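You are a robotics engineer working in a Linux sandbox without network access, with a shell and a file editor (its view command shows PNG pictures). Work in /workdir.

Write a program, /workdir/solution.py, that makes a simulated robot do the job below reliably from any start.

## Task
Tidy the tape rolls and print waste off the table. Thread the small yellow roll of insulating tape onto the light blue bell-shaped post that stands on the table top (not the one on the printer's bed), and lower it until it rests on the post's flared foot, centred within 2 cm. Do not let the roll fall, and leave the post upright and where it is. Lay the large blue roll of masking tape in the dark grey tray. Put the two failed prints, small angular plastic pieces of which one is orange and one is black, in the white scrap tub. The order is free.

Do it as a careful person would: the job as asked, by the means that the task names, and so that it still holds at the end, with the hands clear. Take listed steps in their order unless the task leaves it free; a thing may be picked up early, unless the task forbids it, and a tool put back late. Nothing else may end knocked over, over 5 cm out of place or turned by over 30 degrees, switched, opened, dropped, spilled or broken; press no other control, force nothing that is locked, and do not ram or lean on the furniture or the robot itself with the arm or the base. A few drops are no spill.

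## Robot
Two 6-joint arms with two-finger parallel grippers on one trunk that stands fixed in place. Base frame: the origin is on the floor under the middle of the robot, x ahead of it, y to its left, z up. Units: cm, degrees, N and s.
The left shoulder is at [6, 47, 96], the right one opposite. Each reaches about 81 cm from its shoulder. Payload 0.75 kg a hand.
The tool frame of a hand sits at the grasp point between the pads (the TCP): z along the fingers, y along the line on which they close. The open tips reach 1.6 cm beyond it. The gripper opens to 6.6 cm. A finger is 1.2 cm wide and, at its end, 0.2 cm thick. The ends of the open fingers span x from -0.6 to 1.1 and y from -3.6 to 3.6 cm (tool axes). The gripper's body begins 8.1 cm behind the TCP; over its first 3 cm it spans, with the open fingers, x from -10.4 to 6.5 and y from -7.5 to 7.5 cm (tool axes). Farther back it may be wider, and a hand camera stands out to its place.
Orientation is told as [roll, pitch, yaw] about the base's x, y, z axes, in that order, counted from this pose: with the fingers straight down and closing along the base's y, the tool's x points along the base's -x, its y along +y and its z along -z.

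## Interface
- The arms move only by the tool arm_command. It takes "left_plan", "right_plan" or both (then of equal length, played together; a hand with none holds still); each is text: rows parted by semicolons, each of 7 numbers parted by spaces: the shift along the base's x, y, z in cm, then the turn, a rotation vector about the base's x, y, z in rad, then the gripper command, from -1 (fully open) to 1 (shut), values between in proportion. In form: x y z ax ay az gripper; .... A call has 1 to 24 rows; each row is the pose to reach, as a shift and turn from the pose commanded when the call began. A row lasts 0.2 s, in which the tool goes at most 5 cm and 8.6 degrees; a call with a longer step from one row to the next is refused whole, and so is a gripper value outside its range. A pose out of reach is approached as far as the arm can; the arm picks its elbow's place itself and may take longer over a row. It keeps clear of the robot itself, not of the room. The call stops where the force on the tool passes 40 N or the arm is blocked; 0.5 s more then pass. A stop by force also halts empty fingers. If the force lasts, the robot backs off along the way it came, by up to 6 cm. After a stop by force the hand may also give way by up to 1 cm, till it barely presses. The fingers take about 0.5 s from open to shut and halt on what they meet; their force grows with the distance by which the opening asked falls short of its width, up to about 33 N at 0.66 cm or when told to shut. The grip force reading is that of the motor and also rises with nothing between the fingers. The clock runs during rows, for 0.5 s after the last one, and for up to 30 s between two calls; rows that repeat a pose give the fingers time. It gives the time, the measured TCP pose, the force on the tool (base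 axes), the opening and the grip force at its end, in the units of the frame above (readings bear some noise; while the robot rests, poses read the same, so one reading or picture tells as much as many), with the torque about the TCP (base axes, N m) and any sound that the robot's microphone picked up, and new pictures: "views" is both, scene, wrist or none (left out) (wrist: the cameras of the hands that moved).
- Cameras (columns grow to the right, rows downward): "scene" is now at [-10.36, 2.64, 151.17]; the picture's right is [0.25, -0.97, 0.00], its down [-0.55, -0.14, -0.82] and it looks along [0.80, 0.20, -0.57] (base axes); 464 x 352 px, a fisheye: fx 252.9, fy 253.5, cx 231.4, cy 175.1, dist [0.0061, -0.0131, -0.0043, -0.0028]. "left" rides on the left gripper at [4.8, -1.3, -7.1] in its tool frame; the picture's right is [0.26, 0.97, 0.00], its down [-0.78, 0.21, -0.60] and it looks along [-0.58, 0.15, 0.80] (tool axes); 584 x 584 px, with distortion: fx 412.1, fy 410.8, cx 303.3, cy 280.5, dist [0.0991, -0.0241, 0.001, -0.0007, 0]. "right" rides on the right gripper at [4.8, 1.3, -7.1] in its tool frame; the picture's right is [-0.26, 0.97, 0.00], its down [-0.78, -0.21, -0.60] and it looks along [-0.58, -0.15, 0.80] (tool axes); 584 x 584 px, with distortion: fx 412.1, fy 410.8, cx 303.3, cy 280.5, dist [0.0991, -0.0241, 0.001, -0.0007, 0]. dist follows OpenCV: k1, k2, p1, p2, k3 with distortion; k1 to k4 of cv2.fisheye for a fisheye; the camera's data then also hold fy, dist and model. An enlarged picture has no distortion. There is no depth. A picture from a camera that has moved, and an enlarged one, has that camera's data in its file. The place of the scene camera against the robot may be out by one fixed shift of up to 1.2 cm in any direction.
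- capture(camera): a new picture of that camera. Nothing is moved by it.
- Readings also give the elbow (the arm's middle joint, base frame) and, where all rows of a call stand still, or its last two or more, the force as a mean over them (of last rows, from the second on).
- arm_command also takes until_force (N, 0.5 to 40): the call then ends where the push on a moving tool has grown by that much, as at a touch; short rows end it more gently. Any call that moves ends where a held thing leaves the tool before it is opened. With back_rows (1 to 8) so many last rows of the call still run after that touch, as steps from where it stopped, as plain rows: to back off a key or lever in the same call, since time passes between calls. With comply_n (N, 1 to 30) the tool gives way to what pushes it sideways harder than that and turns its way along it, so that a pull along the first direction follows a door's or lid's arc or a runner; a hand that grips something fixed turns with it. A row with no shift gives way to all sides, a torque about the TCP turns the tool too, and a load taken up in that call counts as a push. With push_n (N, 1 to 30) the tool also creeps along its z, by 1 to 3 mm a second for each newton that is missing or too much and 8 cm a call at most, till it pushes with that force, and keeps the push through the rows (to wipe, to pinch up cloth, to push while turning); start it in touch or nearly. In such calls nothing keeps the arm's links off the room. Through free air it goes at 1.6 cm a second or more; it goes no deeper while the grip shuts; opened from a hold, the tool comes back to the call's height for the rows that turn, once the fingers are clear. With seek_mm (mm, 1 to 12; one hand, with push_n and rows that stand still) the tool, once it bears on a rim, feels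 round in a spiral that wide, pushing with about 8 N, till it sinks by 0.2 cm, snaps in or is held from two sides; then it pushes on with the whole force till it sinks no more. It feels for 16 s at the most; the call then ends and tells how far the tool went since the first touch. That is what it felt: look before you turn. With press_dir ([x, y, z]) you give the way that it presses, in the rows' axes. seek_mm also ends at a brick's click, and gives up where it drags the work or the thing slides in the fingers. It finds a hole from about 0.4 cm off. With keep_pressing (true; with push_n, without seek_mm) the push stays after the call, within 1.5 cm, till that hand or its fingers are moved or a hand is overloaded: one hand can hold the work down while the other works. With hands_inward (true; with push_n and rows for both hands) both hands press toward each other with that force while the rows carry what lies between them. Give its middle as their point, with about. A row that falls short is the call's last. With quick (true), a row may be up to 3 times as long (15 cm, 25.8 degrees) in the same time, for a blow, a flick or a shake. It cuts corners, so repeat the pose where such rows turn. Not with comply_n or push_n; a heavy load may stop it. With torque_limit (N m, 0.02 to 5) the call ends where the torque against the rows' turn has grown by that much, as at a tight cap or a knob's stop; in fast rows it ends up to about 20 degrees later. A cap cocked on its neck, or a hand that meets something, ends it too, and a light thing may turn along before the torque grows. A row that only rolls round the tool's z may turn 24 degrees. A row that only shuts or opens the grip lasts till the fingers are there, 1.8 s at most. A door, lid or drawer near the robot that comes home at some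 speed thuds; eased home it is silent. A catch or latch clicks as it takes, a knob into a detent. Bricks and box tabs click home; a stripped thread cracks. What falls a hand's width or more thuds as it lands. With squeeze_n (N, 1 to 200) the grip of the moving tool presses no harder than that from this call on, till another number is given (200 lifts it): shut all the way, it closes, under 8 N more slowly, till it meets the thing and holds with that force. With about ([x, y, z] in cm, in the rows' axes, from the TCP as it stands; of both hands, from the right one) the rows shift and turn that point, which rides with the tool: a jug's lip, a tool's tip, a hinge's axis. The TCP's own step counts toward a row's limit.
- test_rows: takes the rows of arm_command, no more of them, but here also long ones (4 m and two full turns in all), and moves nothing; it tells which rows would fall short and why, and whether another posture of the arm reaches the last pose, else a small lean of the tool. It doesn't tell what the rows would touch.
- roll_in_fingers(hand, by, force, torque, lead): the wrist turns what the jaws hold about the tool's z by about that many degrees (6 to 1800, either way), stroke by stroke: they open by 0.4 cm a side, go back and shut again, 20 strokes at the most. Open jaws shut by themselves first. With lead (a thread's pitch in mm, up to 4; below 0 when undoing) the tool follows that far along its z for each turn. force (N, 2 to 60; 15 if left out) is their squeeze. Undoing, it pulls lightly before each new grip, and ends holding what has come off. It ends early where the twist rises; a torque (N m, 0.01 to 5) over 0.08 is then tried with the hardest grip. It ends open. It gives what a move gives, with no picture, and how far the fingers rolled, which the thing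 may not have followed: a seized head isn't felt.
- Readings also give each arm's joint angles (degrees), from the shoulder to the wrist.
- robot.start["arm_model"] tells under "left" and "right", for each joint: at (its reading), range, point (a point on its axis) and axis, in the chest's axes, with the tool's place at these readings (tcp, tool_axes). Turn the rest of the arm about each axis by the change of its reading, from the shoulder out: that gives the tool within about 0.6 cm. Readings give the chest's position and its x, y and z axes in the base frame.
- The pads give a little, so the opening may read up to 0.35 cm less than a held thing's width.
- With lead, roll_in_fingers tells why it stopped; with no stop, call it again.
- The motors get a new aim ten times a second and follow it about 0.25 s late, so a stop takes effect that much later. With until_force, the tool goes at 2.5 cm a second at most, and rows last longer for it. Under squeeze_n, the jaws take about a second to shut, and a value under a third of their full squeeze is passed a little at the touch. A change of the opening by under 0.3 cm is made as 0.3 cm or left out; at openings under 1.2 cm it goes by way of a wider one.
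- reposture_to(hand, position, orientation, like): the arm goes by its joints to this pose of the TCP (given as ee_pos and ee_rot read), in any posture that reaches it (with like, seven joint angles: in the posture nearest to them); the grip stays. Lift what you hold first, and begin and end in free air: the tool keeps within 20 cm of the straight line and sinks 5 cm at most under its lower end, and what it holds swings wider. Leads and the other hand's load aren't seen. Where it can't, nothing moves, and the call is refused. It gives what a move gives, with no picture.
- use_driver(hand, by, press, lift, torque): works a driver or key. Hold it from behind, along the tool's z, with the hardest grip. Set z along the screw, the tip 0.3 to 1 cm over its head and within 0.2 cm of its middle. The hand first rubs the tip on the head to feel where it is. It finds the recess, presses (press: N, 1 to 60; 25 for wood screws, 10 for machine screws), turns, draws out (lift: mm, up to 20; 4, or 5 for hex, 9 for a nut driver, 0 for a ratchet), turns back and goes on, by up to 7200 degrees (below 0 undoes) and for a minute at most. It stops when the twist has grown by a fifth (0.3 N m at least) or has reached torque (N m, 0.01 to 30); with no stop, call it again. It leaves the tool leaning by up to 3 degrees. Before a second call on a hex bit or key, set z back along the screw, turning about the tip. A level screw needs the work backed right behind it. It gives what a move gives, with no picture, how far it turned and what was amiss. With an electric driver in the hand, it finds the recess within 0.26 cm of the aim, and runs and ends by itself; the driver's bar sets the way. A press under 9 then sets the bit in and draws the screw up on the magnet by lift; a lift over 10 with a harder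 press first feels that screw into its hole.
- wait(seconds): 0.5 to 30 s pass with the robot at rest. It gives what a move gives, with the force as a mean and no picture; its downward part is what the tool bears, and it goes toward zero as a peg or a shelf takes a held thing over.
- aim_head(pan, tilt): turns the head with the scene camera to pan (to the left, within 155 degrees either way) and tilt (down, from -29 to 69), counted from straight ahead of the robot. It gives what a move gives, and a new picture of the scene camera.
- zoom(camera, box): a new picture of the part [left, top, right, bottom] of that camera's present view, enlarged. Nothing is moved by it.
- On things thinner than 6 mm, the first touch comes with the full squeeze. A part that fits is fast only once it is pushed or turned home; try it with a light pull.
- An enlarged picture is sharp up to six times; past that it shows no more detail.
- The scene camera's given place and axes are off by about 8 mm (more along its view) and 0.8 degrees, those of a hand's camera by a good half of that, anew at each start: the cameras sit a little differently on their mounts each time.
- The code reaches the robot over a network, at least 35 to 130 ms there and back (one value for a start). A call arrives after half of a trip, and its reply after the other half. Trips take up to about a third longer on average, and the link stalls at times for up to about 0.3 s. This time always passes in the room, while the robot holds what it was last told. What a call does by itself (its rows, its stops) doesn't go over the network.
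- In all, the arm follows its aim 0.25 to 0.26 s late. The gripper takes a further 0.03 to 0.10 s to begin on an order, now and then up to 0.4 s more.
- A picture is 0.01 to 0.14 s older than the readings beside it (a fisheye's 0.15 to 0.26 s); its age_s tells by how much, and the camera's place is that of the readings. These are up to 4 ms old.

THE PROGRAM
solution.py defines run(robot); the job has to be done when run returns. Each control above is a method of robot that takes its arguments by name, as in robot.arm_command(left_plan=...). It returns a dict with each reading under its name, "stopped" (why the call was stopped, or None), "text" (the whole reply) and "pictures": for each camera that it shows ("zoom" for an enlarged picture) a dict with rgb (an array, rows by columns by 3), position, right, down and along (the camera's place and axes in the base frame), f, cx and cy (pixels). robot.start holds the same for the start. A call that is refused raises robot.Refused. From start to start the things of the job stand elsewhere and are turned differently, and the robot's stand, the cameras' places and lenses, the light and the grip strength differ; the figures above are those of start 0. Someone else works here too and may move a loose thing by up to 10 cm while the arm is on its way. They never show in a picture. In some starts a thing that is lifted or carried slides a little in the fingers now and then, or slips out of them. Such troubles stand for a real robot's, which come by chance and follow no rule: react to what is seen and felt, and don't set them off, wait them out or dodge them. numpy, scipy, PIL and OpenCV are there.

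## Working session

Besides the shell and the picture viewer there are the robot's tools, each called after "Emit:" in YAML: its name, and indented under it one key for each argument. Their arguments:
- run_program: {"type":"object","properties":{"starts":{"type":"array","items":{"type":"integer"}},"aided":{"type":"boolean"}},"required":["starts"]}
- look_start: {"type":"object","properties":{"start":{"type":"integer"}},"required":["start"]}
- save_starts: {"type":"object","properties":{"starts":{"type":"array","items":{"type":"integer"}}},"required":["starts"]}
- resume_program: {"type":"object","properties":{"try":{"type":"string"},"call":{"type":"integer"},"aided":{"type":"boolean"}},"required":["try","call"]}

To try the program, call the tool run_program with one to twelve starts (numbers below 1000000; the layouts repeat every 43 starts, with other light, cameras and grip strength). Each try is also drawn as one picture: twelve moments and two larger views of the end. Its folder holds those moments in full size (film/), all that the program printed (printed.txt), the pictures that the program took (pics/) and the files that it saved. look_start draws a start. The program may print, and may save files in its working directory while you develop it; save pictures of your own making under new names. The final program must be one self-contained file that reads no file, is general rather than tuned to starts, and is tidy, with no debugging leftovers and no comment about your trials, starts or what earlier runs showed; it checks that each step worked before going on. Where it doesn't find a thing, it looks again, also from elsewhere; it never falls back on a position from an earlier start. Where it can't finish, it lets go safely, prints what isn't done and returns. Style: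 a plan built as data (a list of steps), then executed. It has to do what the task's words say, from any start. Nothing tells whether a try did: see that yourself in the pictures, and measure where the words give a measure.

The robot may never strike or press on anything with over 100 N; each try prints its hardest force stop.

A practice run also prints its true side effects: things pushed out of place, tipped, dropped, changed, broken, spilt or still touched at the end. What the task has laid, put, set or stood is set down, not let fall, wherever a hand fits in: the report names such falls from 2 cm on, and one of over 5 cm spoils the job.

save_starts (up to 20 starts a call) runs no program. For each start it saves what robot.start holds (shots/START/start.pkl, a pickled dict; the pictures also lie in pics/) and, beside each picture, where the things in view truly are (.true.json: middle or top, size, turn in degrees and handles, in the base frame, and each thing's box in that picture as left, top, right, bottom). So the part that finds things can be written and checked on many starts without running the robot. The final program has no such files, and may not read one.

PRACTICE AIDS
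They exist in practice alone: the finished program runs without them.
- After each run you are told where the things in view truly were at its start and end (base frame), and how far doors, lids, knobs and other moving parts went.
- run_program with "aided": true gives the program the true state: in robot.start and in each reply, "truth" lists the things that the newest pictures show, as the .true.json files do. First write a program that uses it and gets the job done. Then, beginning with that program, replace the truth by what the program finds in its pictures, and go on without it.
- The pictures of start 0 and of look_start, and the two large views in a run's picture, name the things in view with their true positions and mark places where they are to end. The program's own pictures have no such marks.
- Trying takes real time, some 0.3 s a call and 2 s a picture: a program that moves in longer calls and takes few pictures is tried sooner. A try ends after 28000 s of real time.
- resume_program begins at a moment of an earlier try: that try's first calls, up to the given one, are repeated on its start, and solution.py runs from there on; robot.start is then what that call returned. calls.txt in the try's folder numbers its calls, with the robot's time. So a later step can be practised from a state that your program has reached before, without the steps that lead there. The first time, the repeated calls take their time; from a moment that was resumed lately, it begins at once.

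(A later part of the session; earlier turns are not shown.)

```bash
cd /workdir; ls; cat dev.py kin.py vis0.py mont.py
```

```text
__pycache__
dev.py
err.pkl
kin.py
kin0.py
mont.py
pics
runs
shots
showlog.py
solution.py
start0
t1.py
t2.py
t3.py
t4.py
t5.py
t6.py
t6b.py
t6c.py
t7.py
t8.py
t9.py
tab.py
tab.txt
v
vis0.py
import numpy as np, pickle
from scipy.spatial.transform import Rotation as Rot
R0=np.diag([-1.,1,-1])
SH={'left':np.array([6,47.,96]),'right':np.array([6,-47.,96])}
def rot_of(rpy): return Rot.from_euler('xyz',rpy,degrees=True).as_matrix()@R0
def tool(yaw,tilt,spin=0):
    return Rot.from_euler('ZYZ',[yaw,-tilt,spin],degrees=True).as_matrix()@R0
def az(h,p): return np.degrees(np.arctan2(p[1]-SH[h][1],p[0]-SH[h][0]))
class B:
    def __init__(s,robot):
        s.robot=robot; s.r=robot.start; s.g={'left':-1,'right':-1}; s.log=[]
    def pose(s,h): return np.array(s.r[h+'_ee_pos']),rot_of(s.r[h+'_ee_rot'])
    def go(s,h,p,R,g=None,v=3.5,w=7,hold=1,**kw):
        p0,Ra=s.pose(h); d=np.array(p,float)-p0; rv=Rot.from_matrix(R@Ra.T).as_rotvec()
        if g is not None: s.g[h]=g
        n=int(max(1,np.ceil(np.linalg.norm(d)/v),np.ceil(np.degrees(np.linalg.norm(rv))/w)))
        if n>24-hold:
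            f=(22-hold)/n
            s.go(h,p0+d*f,Rot.from_rotvec(rv*f).as_matrix()@Ra,v=v,w=w,hold=0); return s.go(h,p,R,v=v,w=w,hold=hold,**kw)
        rows=[np.r_[d*f,rv*f,s.g[h]] for f in list(np.arange(1,n+1)/n)+[1]*hold]
        s.r=s.robot.arm_command(**{h+'_plan':';'.join(' '.join('%.4f'%x for x in r) for r in rows)},views='none',**kw)
        p1,R1=s.pose(h)
        s.err=(p1-p,np.degrees(Rot.from_matrix(R1@R.T).as_rotvec()))
        if s.r['stopped']: print('STOP',s.r['stopped'])
        return s.r
    def pic(s,cam,box=None,tag=''):
        r=s.robot.capture(camera=cam) if box is None else s.robot.zoom(camera=cam,box=[float(x) for x in box])
        p=r['pictures'][cam if box is None else 'zoom']
        s.log.append(dict(cam=cam,box=box,tag=tag,pic=p,truth=r.get('truth'),r={k:v for k,v in s.r.items() if k not in('pictures','truth','text')}))
        return p,r.get('truth')
    def save(s): pickle.dump(s.log,open('log.pkl','wb'))
def sq(b,m=1.2):
    c=np.array([b[0]+b[2],b[1]+b[3]])/2; h=max(b[2]-b[0],b[3]-b[1])/2*m
    return [c[0]-h,c[1]-h,c[0]+h,c[1]+h]
import numpy as np
from scipy.spatial.transform import Rotation as Rot
L1,L2,L3=30.585,30.0,19.97
def ry(a): return Rot.from_euler('y',a).as_matrix()
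def ik(sh,p,R):
    w=p-L3*R[:,2]-sh; a=np.arctan2(w[1],w[0]); r=np.hypot(w[0],w[1]); D=np.hypot(r,w[2])
    e=np.arccos(np.clip((D*D-L1*L1-L2*L2)/(2*L1*L2),-1,1)); s=np.arctan2(r,w[2])-np.arctan2(L2*np.sin(e),L1+L2*np.cos(e))
    F=Rot.from_euler('ZY',[a,s+e]).as_matrix()
    return np.r_[a,s,e,Rot.from_matrix(F.T@R).as_euler('ZYZ')]
def fk(sh,q):
    U=Rot.from_euler('ZY',q[:2]).as_matrix(); F=Rot.from_euler('ZY',[q[0],q[1]+q[2]]).as_matrix(); R=F@Rot.from_euler('ZYZ',q[3:]).as_matrix()
    return sh+L1*U[:,2]+L2*F[:,2]+L3*R[:,2],R
import numpy as np, cv2, pickle, json
from scipy.spatial.transform import Rotation as Rot
from scipy.optimize import least_squares
class Cam:
    def __init__(s,p):
        s.p=p; s.rgb=p['rgb']; s.pos=np.array(p['position'],float)
        U,_,V=np.linalg.svd(np.array([p['right'],p['down'],p['along']],float)); s.R=U@V
        s.K=np.array([[p['f'],0,p['cx']],[0,p.get('fy',p['f']),p['cy']],[0,0,1.]]); s.d=np.array(p.get('dist',np.zeros(5)),float); s.fish=p.get('model')=='fisheye'
    def norm(s,uv):
        uv=np.asarray(uv,float).reshape(-1,1,2)
        if s.fish: return cv2.fisheye.undistortPoints(uv,s.K,s.d).reshape(-1,2)
        return cv2.undistortPointsIter(uv,s.K,s.d,None,None,(3,30,1e-9)).reshape(-1,2)
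    def pix(s,P,R=None,pos=None):
        Q=(np.asarray(P,float).reshape(-1,3)-(s.pos if pos is None else pos))@(s.R if R is None else R).T
        f=cv2.fisheye.projectPoints if s.fish else cv2.projectPoints
        return f(Q.reshape(-1,1,3),np.zeros(3),np.zeros(3),s.K,s.d)[0].reshape(-1,2)
def rev(prof,n=64):
    a=np.arange(n)*2*np.pi/n
    return np.concatenate([np.c_[r*np.cos(a),r*np.sin(a),np.full(n,z)] for r,z in prof])
def sd(V,pts):
    q=V[:,:2]/np.maximum(V[:,2:],0.5)
    h=q[cv2.convexHull(q.astype(np.float32)*1000,returnPoints=False)[:,0]]
    e=np.roll(h,-1,0)-h; n=np.c_[e[:,1],-e[:,0]]/np.maximum(np.linalg.norm(e,axis=1),1e-12)[:,None]
    return (pts@n.T-(h*n).sum(1)).max(1)
def wb(rgb):
    x=rgb.reshape(-1,3).astype(np.float32); mx=x.max(1); mn=x.min(1)
    ok=(mx-mn<0.3*mx)&(mx>90)
    return np.median(x[ok],0) if ok.sum()>100 else np.array([180,170,160.])
def scores(rgb):
    w=wb(rgb); x=cv2.GaussianBlur(rgb.astype(np.float32),(0,0),0.7)/w
    r,g,b=x[...,0],x[...,1],x[...,2]; mx=x.max(2)+0.08
    return dict(yellow=np.minimum((g-b)/mx,1.5*(1.45*g-r)/mx*1.0), cyan=np.minimum((g-r)/mx, 3*(g-0.55*b)/mx), blue=np.minimum((b-g)/mx*1.0,2*(0.85*b-g)/mx), orange=np.minimum((r-g)/mx,2*(g-b)/mx+0.1), dark=1-x.max(2)),x
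from scipy.ndimage import map_coordinates
HUE=dict(yellow=(41,62),cyan=(186,209),blue=(212,240),orange=(10,29))
def hsv_of(rgb):
    x=rgb.astype(np.float32)/wb(rgb)
    return x,cv2.cvtColor(cv2.GaussianBlur(x,(0,0),0.8),cv2.COLOR_RGB2HSV)
def mask_of(hsv,name):
    lo,hi=HUE[name]
    m=((hsv[...,0]>lo)&(hsv[...,0]<hi)&(hsv[...,1]>0.33)&(hsv[...,2]>0.22)).astype(np.uint8)
    return cv2.morphologyEx(cv2.morphologyEx(m,cv2.MORPH_OPEN,np.ones((3,3))),cv2.MORPH_CLOSE,np.ones((3,3)))
def outline(x,m,holes=False,minlen=40):
    cs,_=cv2.findContours(m,cv2.RETR_LIST if holes else cv2.RETR_EXTERNAL,cv2.CHAIN_APPROX_NONE)
    cs=[c[:,0] for c in cs if len(c)>minlen]
    if not cs: return np.zeros((0,2)),np.zeros((0,3))
    p=np.concatenate(cs); H,W=m.shape
    p=p[(p[:,0]>4)&(p[:,1]>4)&(p[:,0]<W-5)&(p[:,1]<H-5)]
    gy,gx=np.gradient(cv2.GaussianBlur(m.astype(np.float32),(0,0),2))
    n=-np.c_[gx[p[:,1],p[:,0]],gy[p[:,1],p[:,0]]]; n/=np.linalg.norm(n,axis=1)[:,None]+1e-9
    t=np.arange(-3,4.01,0.5); q=p[:,None]+n[:,None]*t[None,:,None]
    c=np.stack([map_coordinates(x[...,k],[q[...,1],q[...,0]],order=1,mode='nearest') for k in range(3)],-1)
    a,b=c[:,:2].mean(1),c[:,-2:].mean(1); d=a-b
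    f=np.clip(((c-b[:,None])*d[:,None]).sum(2)/((d*d).sum(1)[:,None]+1e-9),0,1)
    return p+n*(t[0]-0.25+0.5*f.sum(1))[:,None],b
def near(m,uv,r):
    n,l,st,ce=cv2.connectedComponentsWithStats(m)
    best=None
    ys,xs=np.nonzero(m)
    if not len(xs): return m*0
    i=np.argmin((xs-uv[0])**2+(ys-uv[1])**2)
    return (l==l[ys[i],xs[i]]).astype(np.uint8)
import sys,pickle,numpy as np,cv2
from PIL import Image
def sheet(ims,cols,out,scale=1):
    h,w=ims[0].shape[:2]
    rows=(len(ims)+cols-1)//cols
    S=np.zeros((rows*h,cols*w,3),np.uint8)
    for i,im in enumerate(ims): S[i//cols*h:(i//cols+1)*h,i%cols*w:(i%cols+1)*w]=im
    if scale!=1: S=cv2.resize(S,None,fx=scale,fy=scale,interpolation=cv2.INTER_AREA if scale<1 else cv2.INTER_CUBIC)
    Image.fromarray(S).save(out)
if __name__=='__main__':
    cam=sys.argv[1];ims=[]
    for s in map(int,sys.argv[3:]):
        im=pickle.load(open(f'shots/{s}/start.pkl','rb'))['pictures'][cam]['rgb'].copy()
        cv2.putText(im,str(s),(5,25),0,0.9,(255,0,0),2);ims.append(im)
    sheet(ims,4 if cam=='scene' else 3,sys.argv[2])
```

```bash
cd /workdir; cat tab.txt | head -50; cat shots/0/pics/*scene.true.json | head -60; ls shots/0/pics; cat solution.py
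```

```text
0 [14.3, 34.6] [30.83, 17.44, 115.69] [30.07, -46.98, 115.83] [-10.4   2.6 151.2]
     bed cleaner spray [57.0, -34.0, 101.2] [9.9, 5.2, 22.5] 60.0 0
     failed print [28.8, -11.1, 91.3] [4.4, 3.4, 2.5] 60.0 0
     failed print [40.5, -4.9, 91.3] [4.4, 3.4, 2.5] -16.0 0
     finished parts tray [58.5, 10.5, 91.4] [20.0, 13.0, 2.8] -88.0 0
     insulating tape [34.1, 23.0, 90.9] [6.2, 6.2, 1.9] 12.0 0
     light blue printed post [31.4, 9.8, 96.9] [6.3, 6.3, 13.8] -90.0 0
     masking tape [36.6, 39.6, 91.2] [11.2, 11.2, 2.5] -62.0 0
     scrap tub [61.3, -6.2, 93.5] [9.4, 9.2, 7.0] -90.0 0
1 [24.4, 46.3] [29.66, 19.48, 115.66] [30.05, -47.01, 115.82] [-12.    4.  149.1]
     bed cleaner spray [57.0, -29.0, 101.2] [9.9, 5.2, 22.5] 60.0 0
     failed print [32.7, -4.5, 91.3] [4.4, 3.4, 2.5] 5.0 0
     failed print [36.2, -13.3, 91.3] [4.4, 3.4, 2.5] -80.0 0
     finished parts tray [58.5, 15.5, 91.4] [20.0, 13.0, 2.8] -88.0 0
     insulating tape [42.0, 25.9, 90.9] [6.2, 6.2, 1.9] -178.0 0
     light blue printed post [40.1, 14.8, 96.9] [6.3, 6.3, 13.8] -90.0 0
     masking tape [45.0, 42.2, 91.2] [11.2, 11.2, 2.5] 0.0 0
     scrap tub [51.7, -1.4, 93.5] [9.4, 9.2, 7.0] 1.0 0
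2 [21.9, 43.4] [30.22, 18.51, 115.62] [30.05, -47.03, 115.89] [-11.5   3.7 149.6]
     bed cleaner spray [62.0, -29.0, 101.2] [9.9, 5.2, 22.5] 60.0 0
     failed print [35.6, -7.0, 91.3] [4.4, 3.4, 2.5] -59.0 0
     failed print [48.6, -2.4, 91.3] [4.4, 3.4, 2.5] 13.0 0
     finished parts tray [62.3, 14.6, 91.4] [20.0, 13.0, 2.8] 91.0 0
     insulating tape [35.5, 27.0, 90.9] [6.2, 6.2, 1.9] 13.0 0
     light blue printed post [40.0, 4.5, 96.9] [6.3, 6.3, 13.8] -90.0 0
     masking tape [40.0, 42.5, 91.2] [11.2, 11.2, 2.5] -111.0 0
     scrap tub [63.0, -2.0, 93.5] [9.4, 9.2, 7.0] -90.0 0
3 [4.0, 64.6] [30.0, 47.0, 115.82] [28.28, -21.32, 115.67] [-13.6   0.5 146.4]
     failed print [39.1, -30.7, 91.3] [4.4, 3.4, 2.5] -91.0 0
     failed print [44.6, -41.2, 91.3] [4.4, 3.4, 2.5] -124.0 0
     finished parts tray [58.5, -14.5, 91.4] [20.0, 13.0, 2.8] -88.0 0
     hex key [55.0, 39.0, 90.2] [9.5, 3.6, 0.5] -78.0 0
     insulating tape [41.6, 1.7, 90.9] [6.2, 6.2, 1.9] 142.0 0
     light blue printed post [47.0, -19.9, 96.9] [6.3, 6.3, 13.8] -90.0 0
     masking tape [41.2, 21.3, 91.2] [11.2, 11.2, 2.5] 79.0 0
     printed gear [55.0, 65.0, 90.8] [4.8, 4.8, 1.6] -90.0 0
     printed gear [59.8, 69.5, 90.8] [4.8, 4.8, 1.6] -53.0 0
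     printed test cube [58.5, 56.0, 91.0] [2.0, 2.0, 2.0] 21.0 0
     scrap tub [58.0, -32.0, 93.5] [9.4, 9.2, 7.0] -90.0 0
4 [17.1, 29.4] [26.24, 12.41, 115.72] [27.17, -10.15, 115.58] [-10.2   3.2 152.2]
     failed print [45.8, -5.8, 91.3] [4.4, 3.4, 2.5] 38.0 0
     failed print [47.2, -21.1, 91.3] [4.4, 3.4, 2.5] -6.0 0
     filament curl [56.4, -11.8, 91.1] [1.9, 1.9, 1.4] 0.0 0
     finished parts tray [58.5, 5.5, 91.4] [20.0, 13.0, 2.8] -88.0 0
     insulating tape [35.2, 8.5, 90.9] [6.2, 6.2, 1.9] 43.0 0
     light blue printed post [36.0, -5.8, 96.9] [6.3, 6.3, 13.8] -90.0 0
     masking tape [35.7, 26.9, 91.2] [11.2, 11.2, 2.5] 118.0 0
     scrap tub [54.5, -11.8, 93.5] [9.4, 9.2, 7.0] 0.0 0
5 [-3.9, 38.3] [30.03, 46.97, 115.84] [30.61, -28.58, 115.72] [-10.4  -0.7 150.5]
     bed cleaner spray [57.0, -59.0, 101.2] [9.9, 5.2, 22.5] 60.0 0
{"time_s": 0.0, "things": [{"name": "insulating tape", "centre": [34.1, 23.0, 90.9], "size": [6.2, 6.2, 1.9], "yaw": 12.0, "tilt": 0, "foot_top_z": [90.0, 91.9], "box": [192, 235, 212, 255]}, {"name": "light blue printed post", "centre": [31.4, 9.8, 96.9], "size": [6.3, 6.3, 13.8], "yaw": -90.0, "tilt": 0, "foot_top_z": [90.0, 103.8], "box": [231, 228, 255, 272]}, {"name": "masking tape", "centre": [36.6, 39.6, 91.2], "size": [11.2, 11.2, 2.5], "yaw": -62.0, "tilt": 0, "foot_top_z": [90.0, 92.5], "box": [139, 213, 175, 243]}, {"name": "finished parts tray", "centre": [58.5, 10.5, 91.4], "size": [20.0, 13.0, 2.8], "yaw": -88.0, "tilt": 0, "foot_top_z": [90.0, 92.8], "box": [227, 184, 286, 218]}, {"name": "failed print", "centre": [28.8, -11.1, 91.3], "size": [4.4, 3.4, 2.5], "yaw": 60.0, "tilt": 0, "foot_top_z": [90.0, 92.5], "box": [304, 272, 324, 291]}, {"name": "scrap tub", "centre": [61.3, -6.2, 93.5], "size": [9.4, 9.2, 7.0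], "yaw": -90.0, "tilt": 0, "foot_top_z": [90.0, 97.0], "box": [292, 183, 319, 214]}, {"name": "failed print", "centre": [40.5, -4.9, 91.3], "size": [4.4, 3.4, 2.5], "yaw": -16.0, "tilt": 0, "foot_top_z": [90.0, 92.5], "box": [289, 240, 303, 255]}, {"name": "bed cleaner spray trigger", "centre": [55.5, -36.7, 108.0], "handles": [[55.1, -37.2, 107.5]], "moves": "turns", "axis": [0.87, -0.5, 0.0], "pivot": [55.7, -36.3, 110.3], "now": -0.0, "shut_open": [0.0, 20.0], "box": [396, 183, 402, 194]}, {"name": "bed cleaner spray", "centre": [57.0, -34.0, 101.2], "size": [9.9, 5.2, 22.5], "yaw": 60.0, "tilt": 0, "foot_top_z": [90.0, 112.5], "box": [362, 168, 408, 229]}, {"name": "stop key", "centre": [65.4, 25.7, 106.1], "handles": [[65.0, 25.7, 106.1]], "moves": "slides", "axis": [1.0, 0.0, 0.0], "now": -0.0, "shut_open": [0.0, 0.3]}, {"name": "feed key", "centre": [65.4, 25.7, 103.0], "handles": [[65.0, 25.7, 103.0]], "moves": "slides", "axis": [1.0, 0.0, 0.0], "now": -0.0, "shut_open": [0.0, 0.3]}, {"name": "print key", "centre": [65.4, 29.3, 106.1], "handles": [[65.0, 29.3, 106.1]], "moves": "slides", "axis": [1.0, 0.0, 0.0], "now": -0.0, "shut_open": [0.0, 0.3]}, {"name": "heat key", "centre": [65.4, 29.3, 103.0], "handles": [[65.0, 29.3, 103.0]], "moves": "slides", "axis": [1.0, 0.0, 0.0], "now": -0.0, "shut_open": [0.0, 0.3]}, {"name": "home key", "centre": [65.4, 25.7, 99.9], "handles": [[65.0, 25.7, 99.9]], "moves": "slides", "axis": [1.0, 0.0, 0.0], "now": -0.0, "shut_open": [0.0, 0.3]}, {"name": "bed key", "centre": [65.4, 29.3, 99.9], "handles": [[65.0, 29.3, 99.9]], "moves": "slides", "axis": [1.0, 0.0, 0.0], "now": -0.0, "shut_open": [0.0, 0.3]}, {"name": "printer power switch", "centre": [65.2, 29.3, 96.7], "handles": [[64.8, 29.3, 96.8]], "moves": "turns", "axis":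 [0.0, 1.0, 0.0], "pivot": [65.5, 29.3, 96.6], "now": 14.0, "shut_open": [-14.0, 14.0]}]}000_left.json
000_left.png
000_left.true.json
000_right.json
000_right.png
000_right.true.json
000_scene.json
000_scene.png
000_scene.true.json
import sys; sys.path.insert(0,'/workdir')
from dev import *
def run(robot):
    b=B(robot); rng=np.random.default_rng(2); h='left'; log=[]
    cp,cR=b.pose(h); cp=cp.copy()
    def rec(tag): log.append(dict(tag=tag,cp=cp.copy(),cR=cR.copy(),r={k:v for k,v in b.r.items() if k not in('pictures','truth','text','arm_model')}))
    def cmd(p,R,hold,v=3.):
        nonlocal cp,cR
        d=p-cp; rv=Rot.from_matrix(R@cR.T).as_rotvec(); n=int(max(1,np.ceil(np.linalg.norm(d)/v),np.ceil(np.degrees(np.linalg.norm(rv))/6)))
        rows=[np.r_[d*f,rv*f,-1] for f in list(np.arange(1,n+1)/n)+[1]*hold]
        b.r=robot.arm_command(**{h+'_plan':';'.join(' '.join('%.5f'%x for x in r) for r in rows)},views='none'); cp,cR=p,R
        rec('move')
    rec('start')
    for C,tilt in (([32,25,114],5),([44,5,111],35)):
        for i in range(22):
            if i%4==0: p=np.array(C)+rng.uniform(-3,3,3); R=tool(az(h,p)+rng.uniform(-10,10),tilt+rng.uniform(-5,5),rng.uniform(-10,10))
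            else: s=rng.choice([.2,.5,1]); p=cp+rng.normal(0,s,3); R=Rot.from_rotvec(rng.normal(0,.01*s,3)).as_matrix()@cR
            cmd(p,R,0)
            for w in (0.5,0.5,2) if i%2==0 else ():
                b.r=robot.wait(seconds=w); rec('wait')
    pickle.dump(dict(log=log,model=robot.start['arm_model'][h]),open('fr.pkl','wb'))
```

View /workdir/start0/pics/000_scene.png

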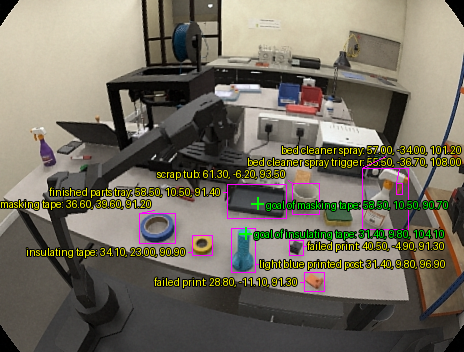

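```bash
cd /workdir; cat showlog.py; python -c "
import pickle
for r in ['006_start1','007_start1','008_start10','005_start1']:
    try: L=pickle.load(open(f'runs/{r}/log.pkl','rb'))
    except Exception as e: print(r,e); continue
    print(r,[(i,l['cam'],l['tag'],l['box'] is not None) for i,l in enumerate(L)])
"; ls runs v; cat t8.py; cat t6c.py
```

```text
import sys,pickle,cv2,numpy as np
from mont import sheet
L=pickle.load(open(sys.argv[1]+'/log.pkl','rb'))
idx=[int(x) for x in sys.argv[4:]] or range(len(L))
ims=[]
for i in idx:
    e=L[i]; im=cv2.resize(e['pic']['rgb'],(584,584)); cv2.putText(im,f"{i} {e['cam']} {e['tag']}",(5,25),0,0.7,(255,0,0),2); ims.append(im)
sheet(ims,4,sys.argv[2],float(sys.argv[3])); print(len(L))
006_start1 [(0, 'right', '', False), (1, 'right', '', False), (2, 'right', '', False), (3, 'right', '', False), (4, 'left', '', False), (5, 'left', '', False), (6, 'right', '', False), (7, 'right', '', False), (8, 'right', '', False), (9, 'right', '', False), (10, 'left', '', False)]
007_start1 [(0, 'right', '', False), (1, 'right', 'o', True), (2, 'right', '', False), (3, 'right', 'o', True), (4, 'right', '', False), (5, 'right', 'o', True), (6, 'right', '', False), (7, 'right', 'k', True), (8, 'right', '', False), (9, 'right', 'post', True), (10, 'right', '', False), (11, 'right', 'tub', True), (12, 'right', '', False), (13, 'right', 'side', True), (14, 'right', '', False), (15, 'right', 'front', True)]
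008_start10 [(0, 'left', 'a', False), (1, 'left', 'a', False), (2, 'left', 'a', False), (3, 'left', 'a', False), (4, 'left', 'a', False), (5, 'left', 'a', False), (6, 'left', 'a', False), (7, 'left', 'a', False), (8, 'left', 'a', False), (9, 'left', 'a', False), (10, 'left', 'a', False), (11, 'left', 'a', False), (12, 'left', 'a', False), (13, 'left', 'a', False), (14, 'right', 'a', False), (15, 'right', 'a', False), (16, 'right', 'a', False), (17, 'right', 'a', False), (18, 'right', 'a', False), (19, 'right', 'a', False), (20, 'right', 'a', False), (21, 'right', 'a', False), (22, 'right', 'a', False), (23, 'right', 'a', False), (24, 'right', 'a', False), (25, 'right', 'a', False), (26, 'right', 'a', False), (27, 'right', 'a', False)]
005_start1 [Errno 2] No such file or directory: 'runs/005_start1/log.pkl'
runs:
002_start1
005_start1
006_start1
007_start1
008_start10
008_start11
008_start27
009_start11
009_start27

v:
a.png
b.png
c.png
d.png
from vis0 import *
from mont import sheet
ims=[]
for s in (3,4,5,8):
    d=pickle.load(open(f'shots/{s}/start.pkl','rb')); rgb=d['pictures']['right']['rgb'][100:560,100:560]; x=rgb.astype(np.float32)/wb(d['pictures']['right']['rgb'])
    g=cv2.GaussianBlur(x,(0,0),1.0); v=g.mean(2)
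    bl=(g[...,2]-g[...,0])/(v+0.1)
    gr=cv2.GaussianBlur((g[...,1]-0.6*g[...,0]-0.4*g[...,2])/(v+0.1),(0,0),2)
    th=cv2.morphologyEx(v,cv2.MORPH_TOPHAT,cv2.getStructuringElement(cv2.MORPH_ELLIPSE,(11,11)))
    f=lambda a,lo,hi:cv2.applyColorMap(np.clip((a-lo)/(hi-lo)*255,0,255).astype(np.uint8),cv2.COLORMAP_TURBO)[...,::-1]
    ims+=[f(v,0,1.2),f(bl,-0.25,0.25),f(gr,-0.06,0.06),f(th,0,0.2)]
sheet(ims,4,'v/a.png',0.8)
import pickle,sys,numpy as np
from kin import *
from dev import rot_of,SH,R0
np.set_printoptions(precision=2,suppress=True,linewidth=200)
D=pickle.load(open(f'runs/009_start27/fr.pkl','rb'))['log']
Q=np.array([np.degrees(ik(SH['left'],np.array(e['r']['left_ee_pos']),rot_of(e['r']['left_ee_rot']))) for e in D])
idx=[i for i in range(2,len(D)) if D[i]['tag']=='wait' and D[i-1]['tag']=='move']
for i in idx:
    c=np.degrees(ik(SH['left'],D[i]['cp']+[0,0,0.4],D[i]['cR']@D[0]['cR'].T@R0)); q=np.radians(Q[i]); r=D[i]['r']
    p,R=fk(SH['left'],q); J=[]
    for j in range(6):
        p2,R2=fk(SH['left'],q+1e-5*np.eye(6)[j]); J.append(np.r_[(p2-p)/100,Rot.from_matrix(R2@R.T).as_rotvec()]/1e-5)
    tau=np.array(J)@np.r_[r['left_mean force'],r['left_ft_torque']]
    print('dq',Q[i]-Q[i-2],'e',c-Q[i],'tau',-tau)
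```

```bash
cd /workdir; python showlog.py runs/007_start1 v/a.png 0.7 0 1 4 7 8 9 10 11 12 13 14 15; python showlog.py runs/008_start10 v/b.png 0.7 0 3 6 9 14 17 20 25; grep -n "mean force" -r runs/009_start27/calls.txt | head -3; head -c 1500 runs/009_start27/calls.txt; ls runs/009_start27
```

```text
16
28
1 2.2 s arm_command
2 3.2 s wait
3 4.3 s wait
4 6.8 s wait
5 7.6 s arm_command
6 8.3 s arm_command
7 9.4 s wait
8 10.4 s wait
9 13.0 s wait
10 13.8 s arm_command
11 14.7 s arm_command
12 15.8 s wait
13 16.8 s wait
14 19.4 s wait
15 20.1 s arm_command
16 20.9 s arm_command
17 21.9 s wait
18 23.0 s wait
19 25.5 s wait
20 26.3 s arm_command
21 27.2 s arm_command
22 28.3 s wait
23 29.3 s wait
24 31.9 s wait
25 32.6 s arm_command
26 33.4 s arm_command
27 34.5 s wait
28 35.5 s wait
29 38.1 s wait
30 38.8 s arm_command
31 39.8 s arm_command
32 40.8 s wait
33 41.9 s wait
34 44.4 s wait
35 45.2 s arm_command
36 45.9 s arm_command
37 47.0 s wait
38 48.0 s wait
39 50.6 s wait
40 51.3 s arm_command
41 52.3 s arm_command
42 53.3 s wait
43 54.4 s wait
44 56.9 s wait
45 57.7 s arm_command
46 58.5 s arm_command
47 59.5 s wait
48 60.5 s wait
49 63.1 s wait
50 63.9 s arm_command
51 65.0 s arm_command
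52 66.1 s wait
53 67.1 s wait
54 69.7 s wait
55 70.4 s arm_command
56 72.6 s arm_command
57 73.6 s wait
58 74.7 s wait
59 77.2 s wait
60 78.0 s arm_command
61 78.8 s arm_command
62 79.8 s wait
63 80.8 s wait
64 83.4 s wait
65 84.2 s arm_command
66 84.9 s arm_command
67 86.0 s wait
68 87.0 s wait
69 89.6 s wait
70 90.3 s arm_command
71 91.1 s arm_command
72 92.1 s wait
73 93.2 s wait
74 95.7 s wait
75 96.5 s arm_command
76 97.8 s arm_command
77 98.9 s wait
78 100.0 s wait
79 102.5 s wait
80 103.3 s arm_command
81 104.0 s arm_command
82 105.1 s wait
83 106.1 s wait
84 108.7 s wait
85 109.4 s arm_comcalls.txt
film
film.png
fr.pkl
pics
printed.txt
solution.py
```

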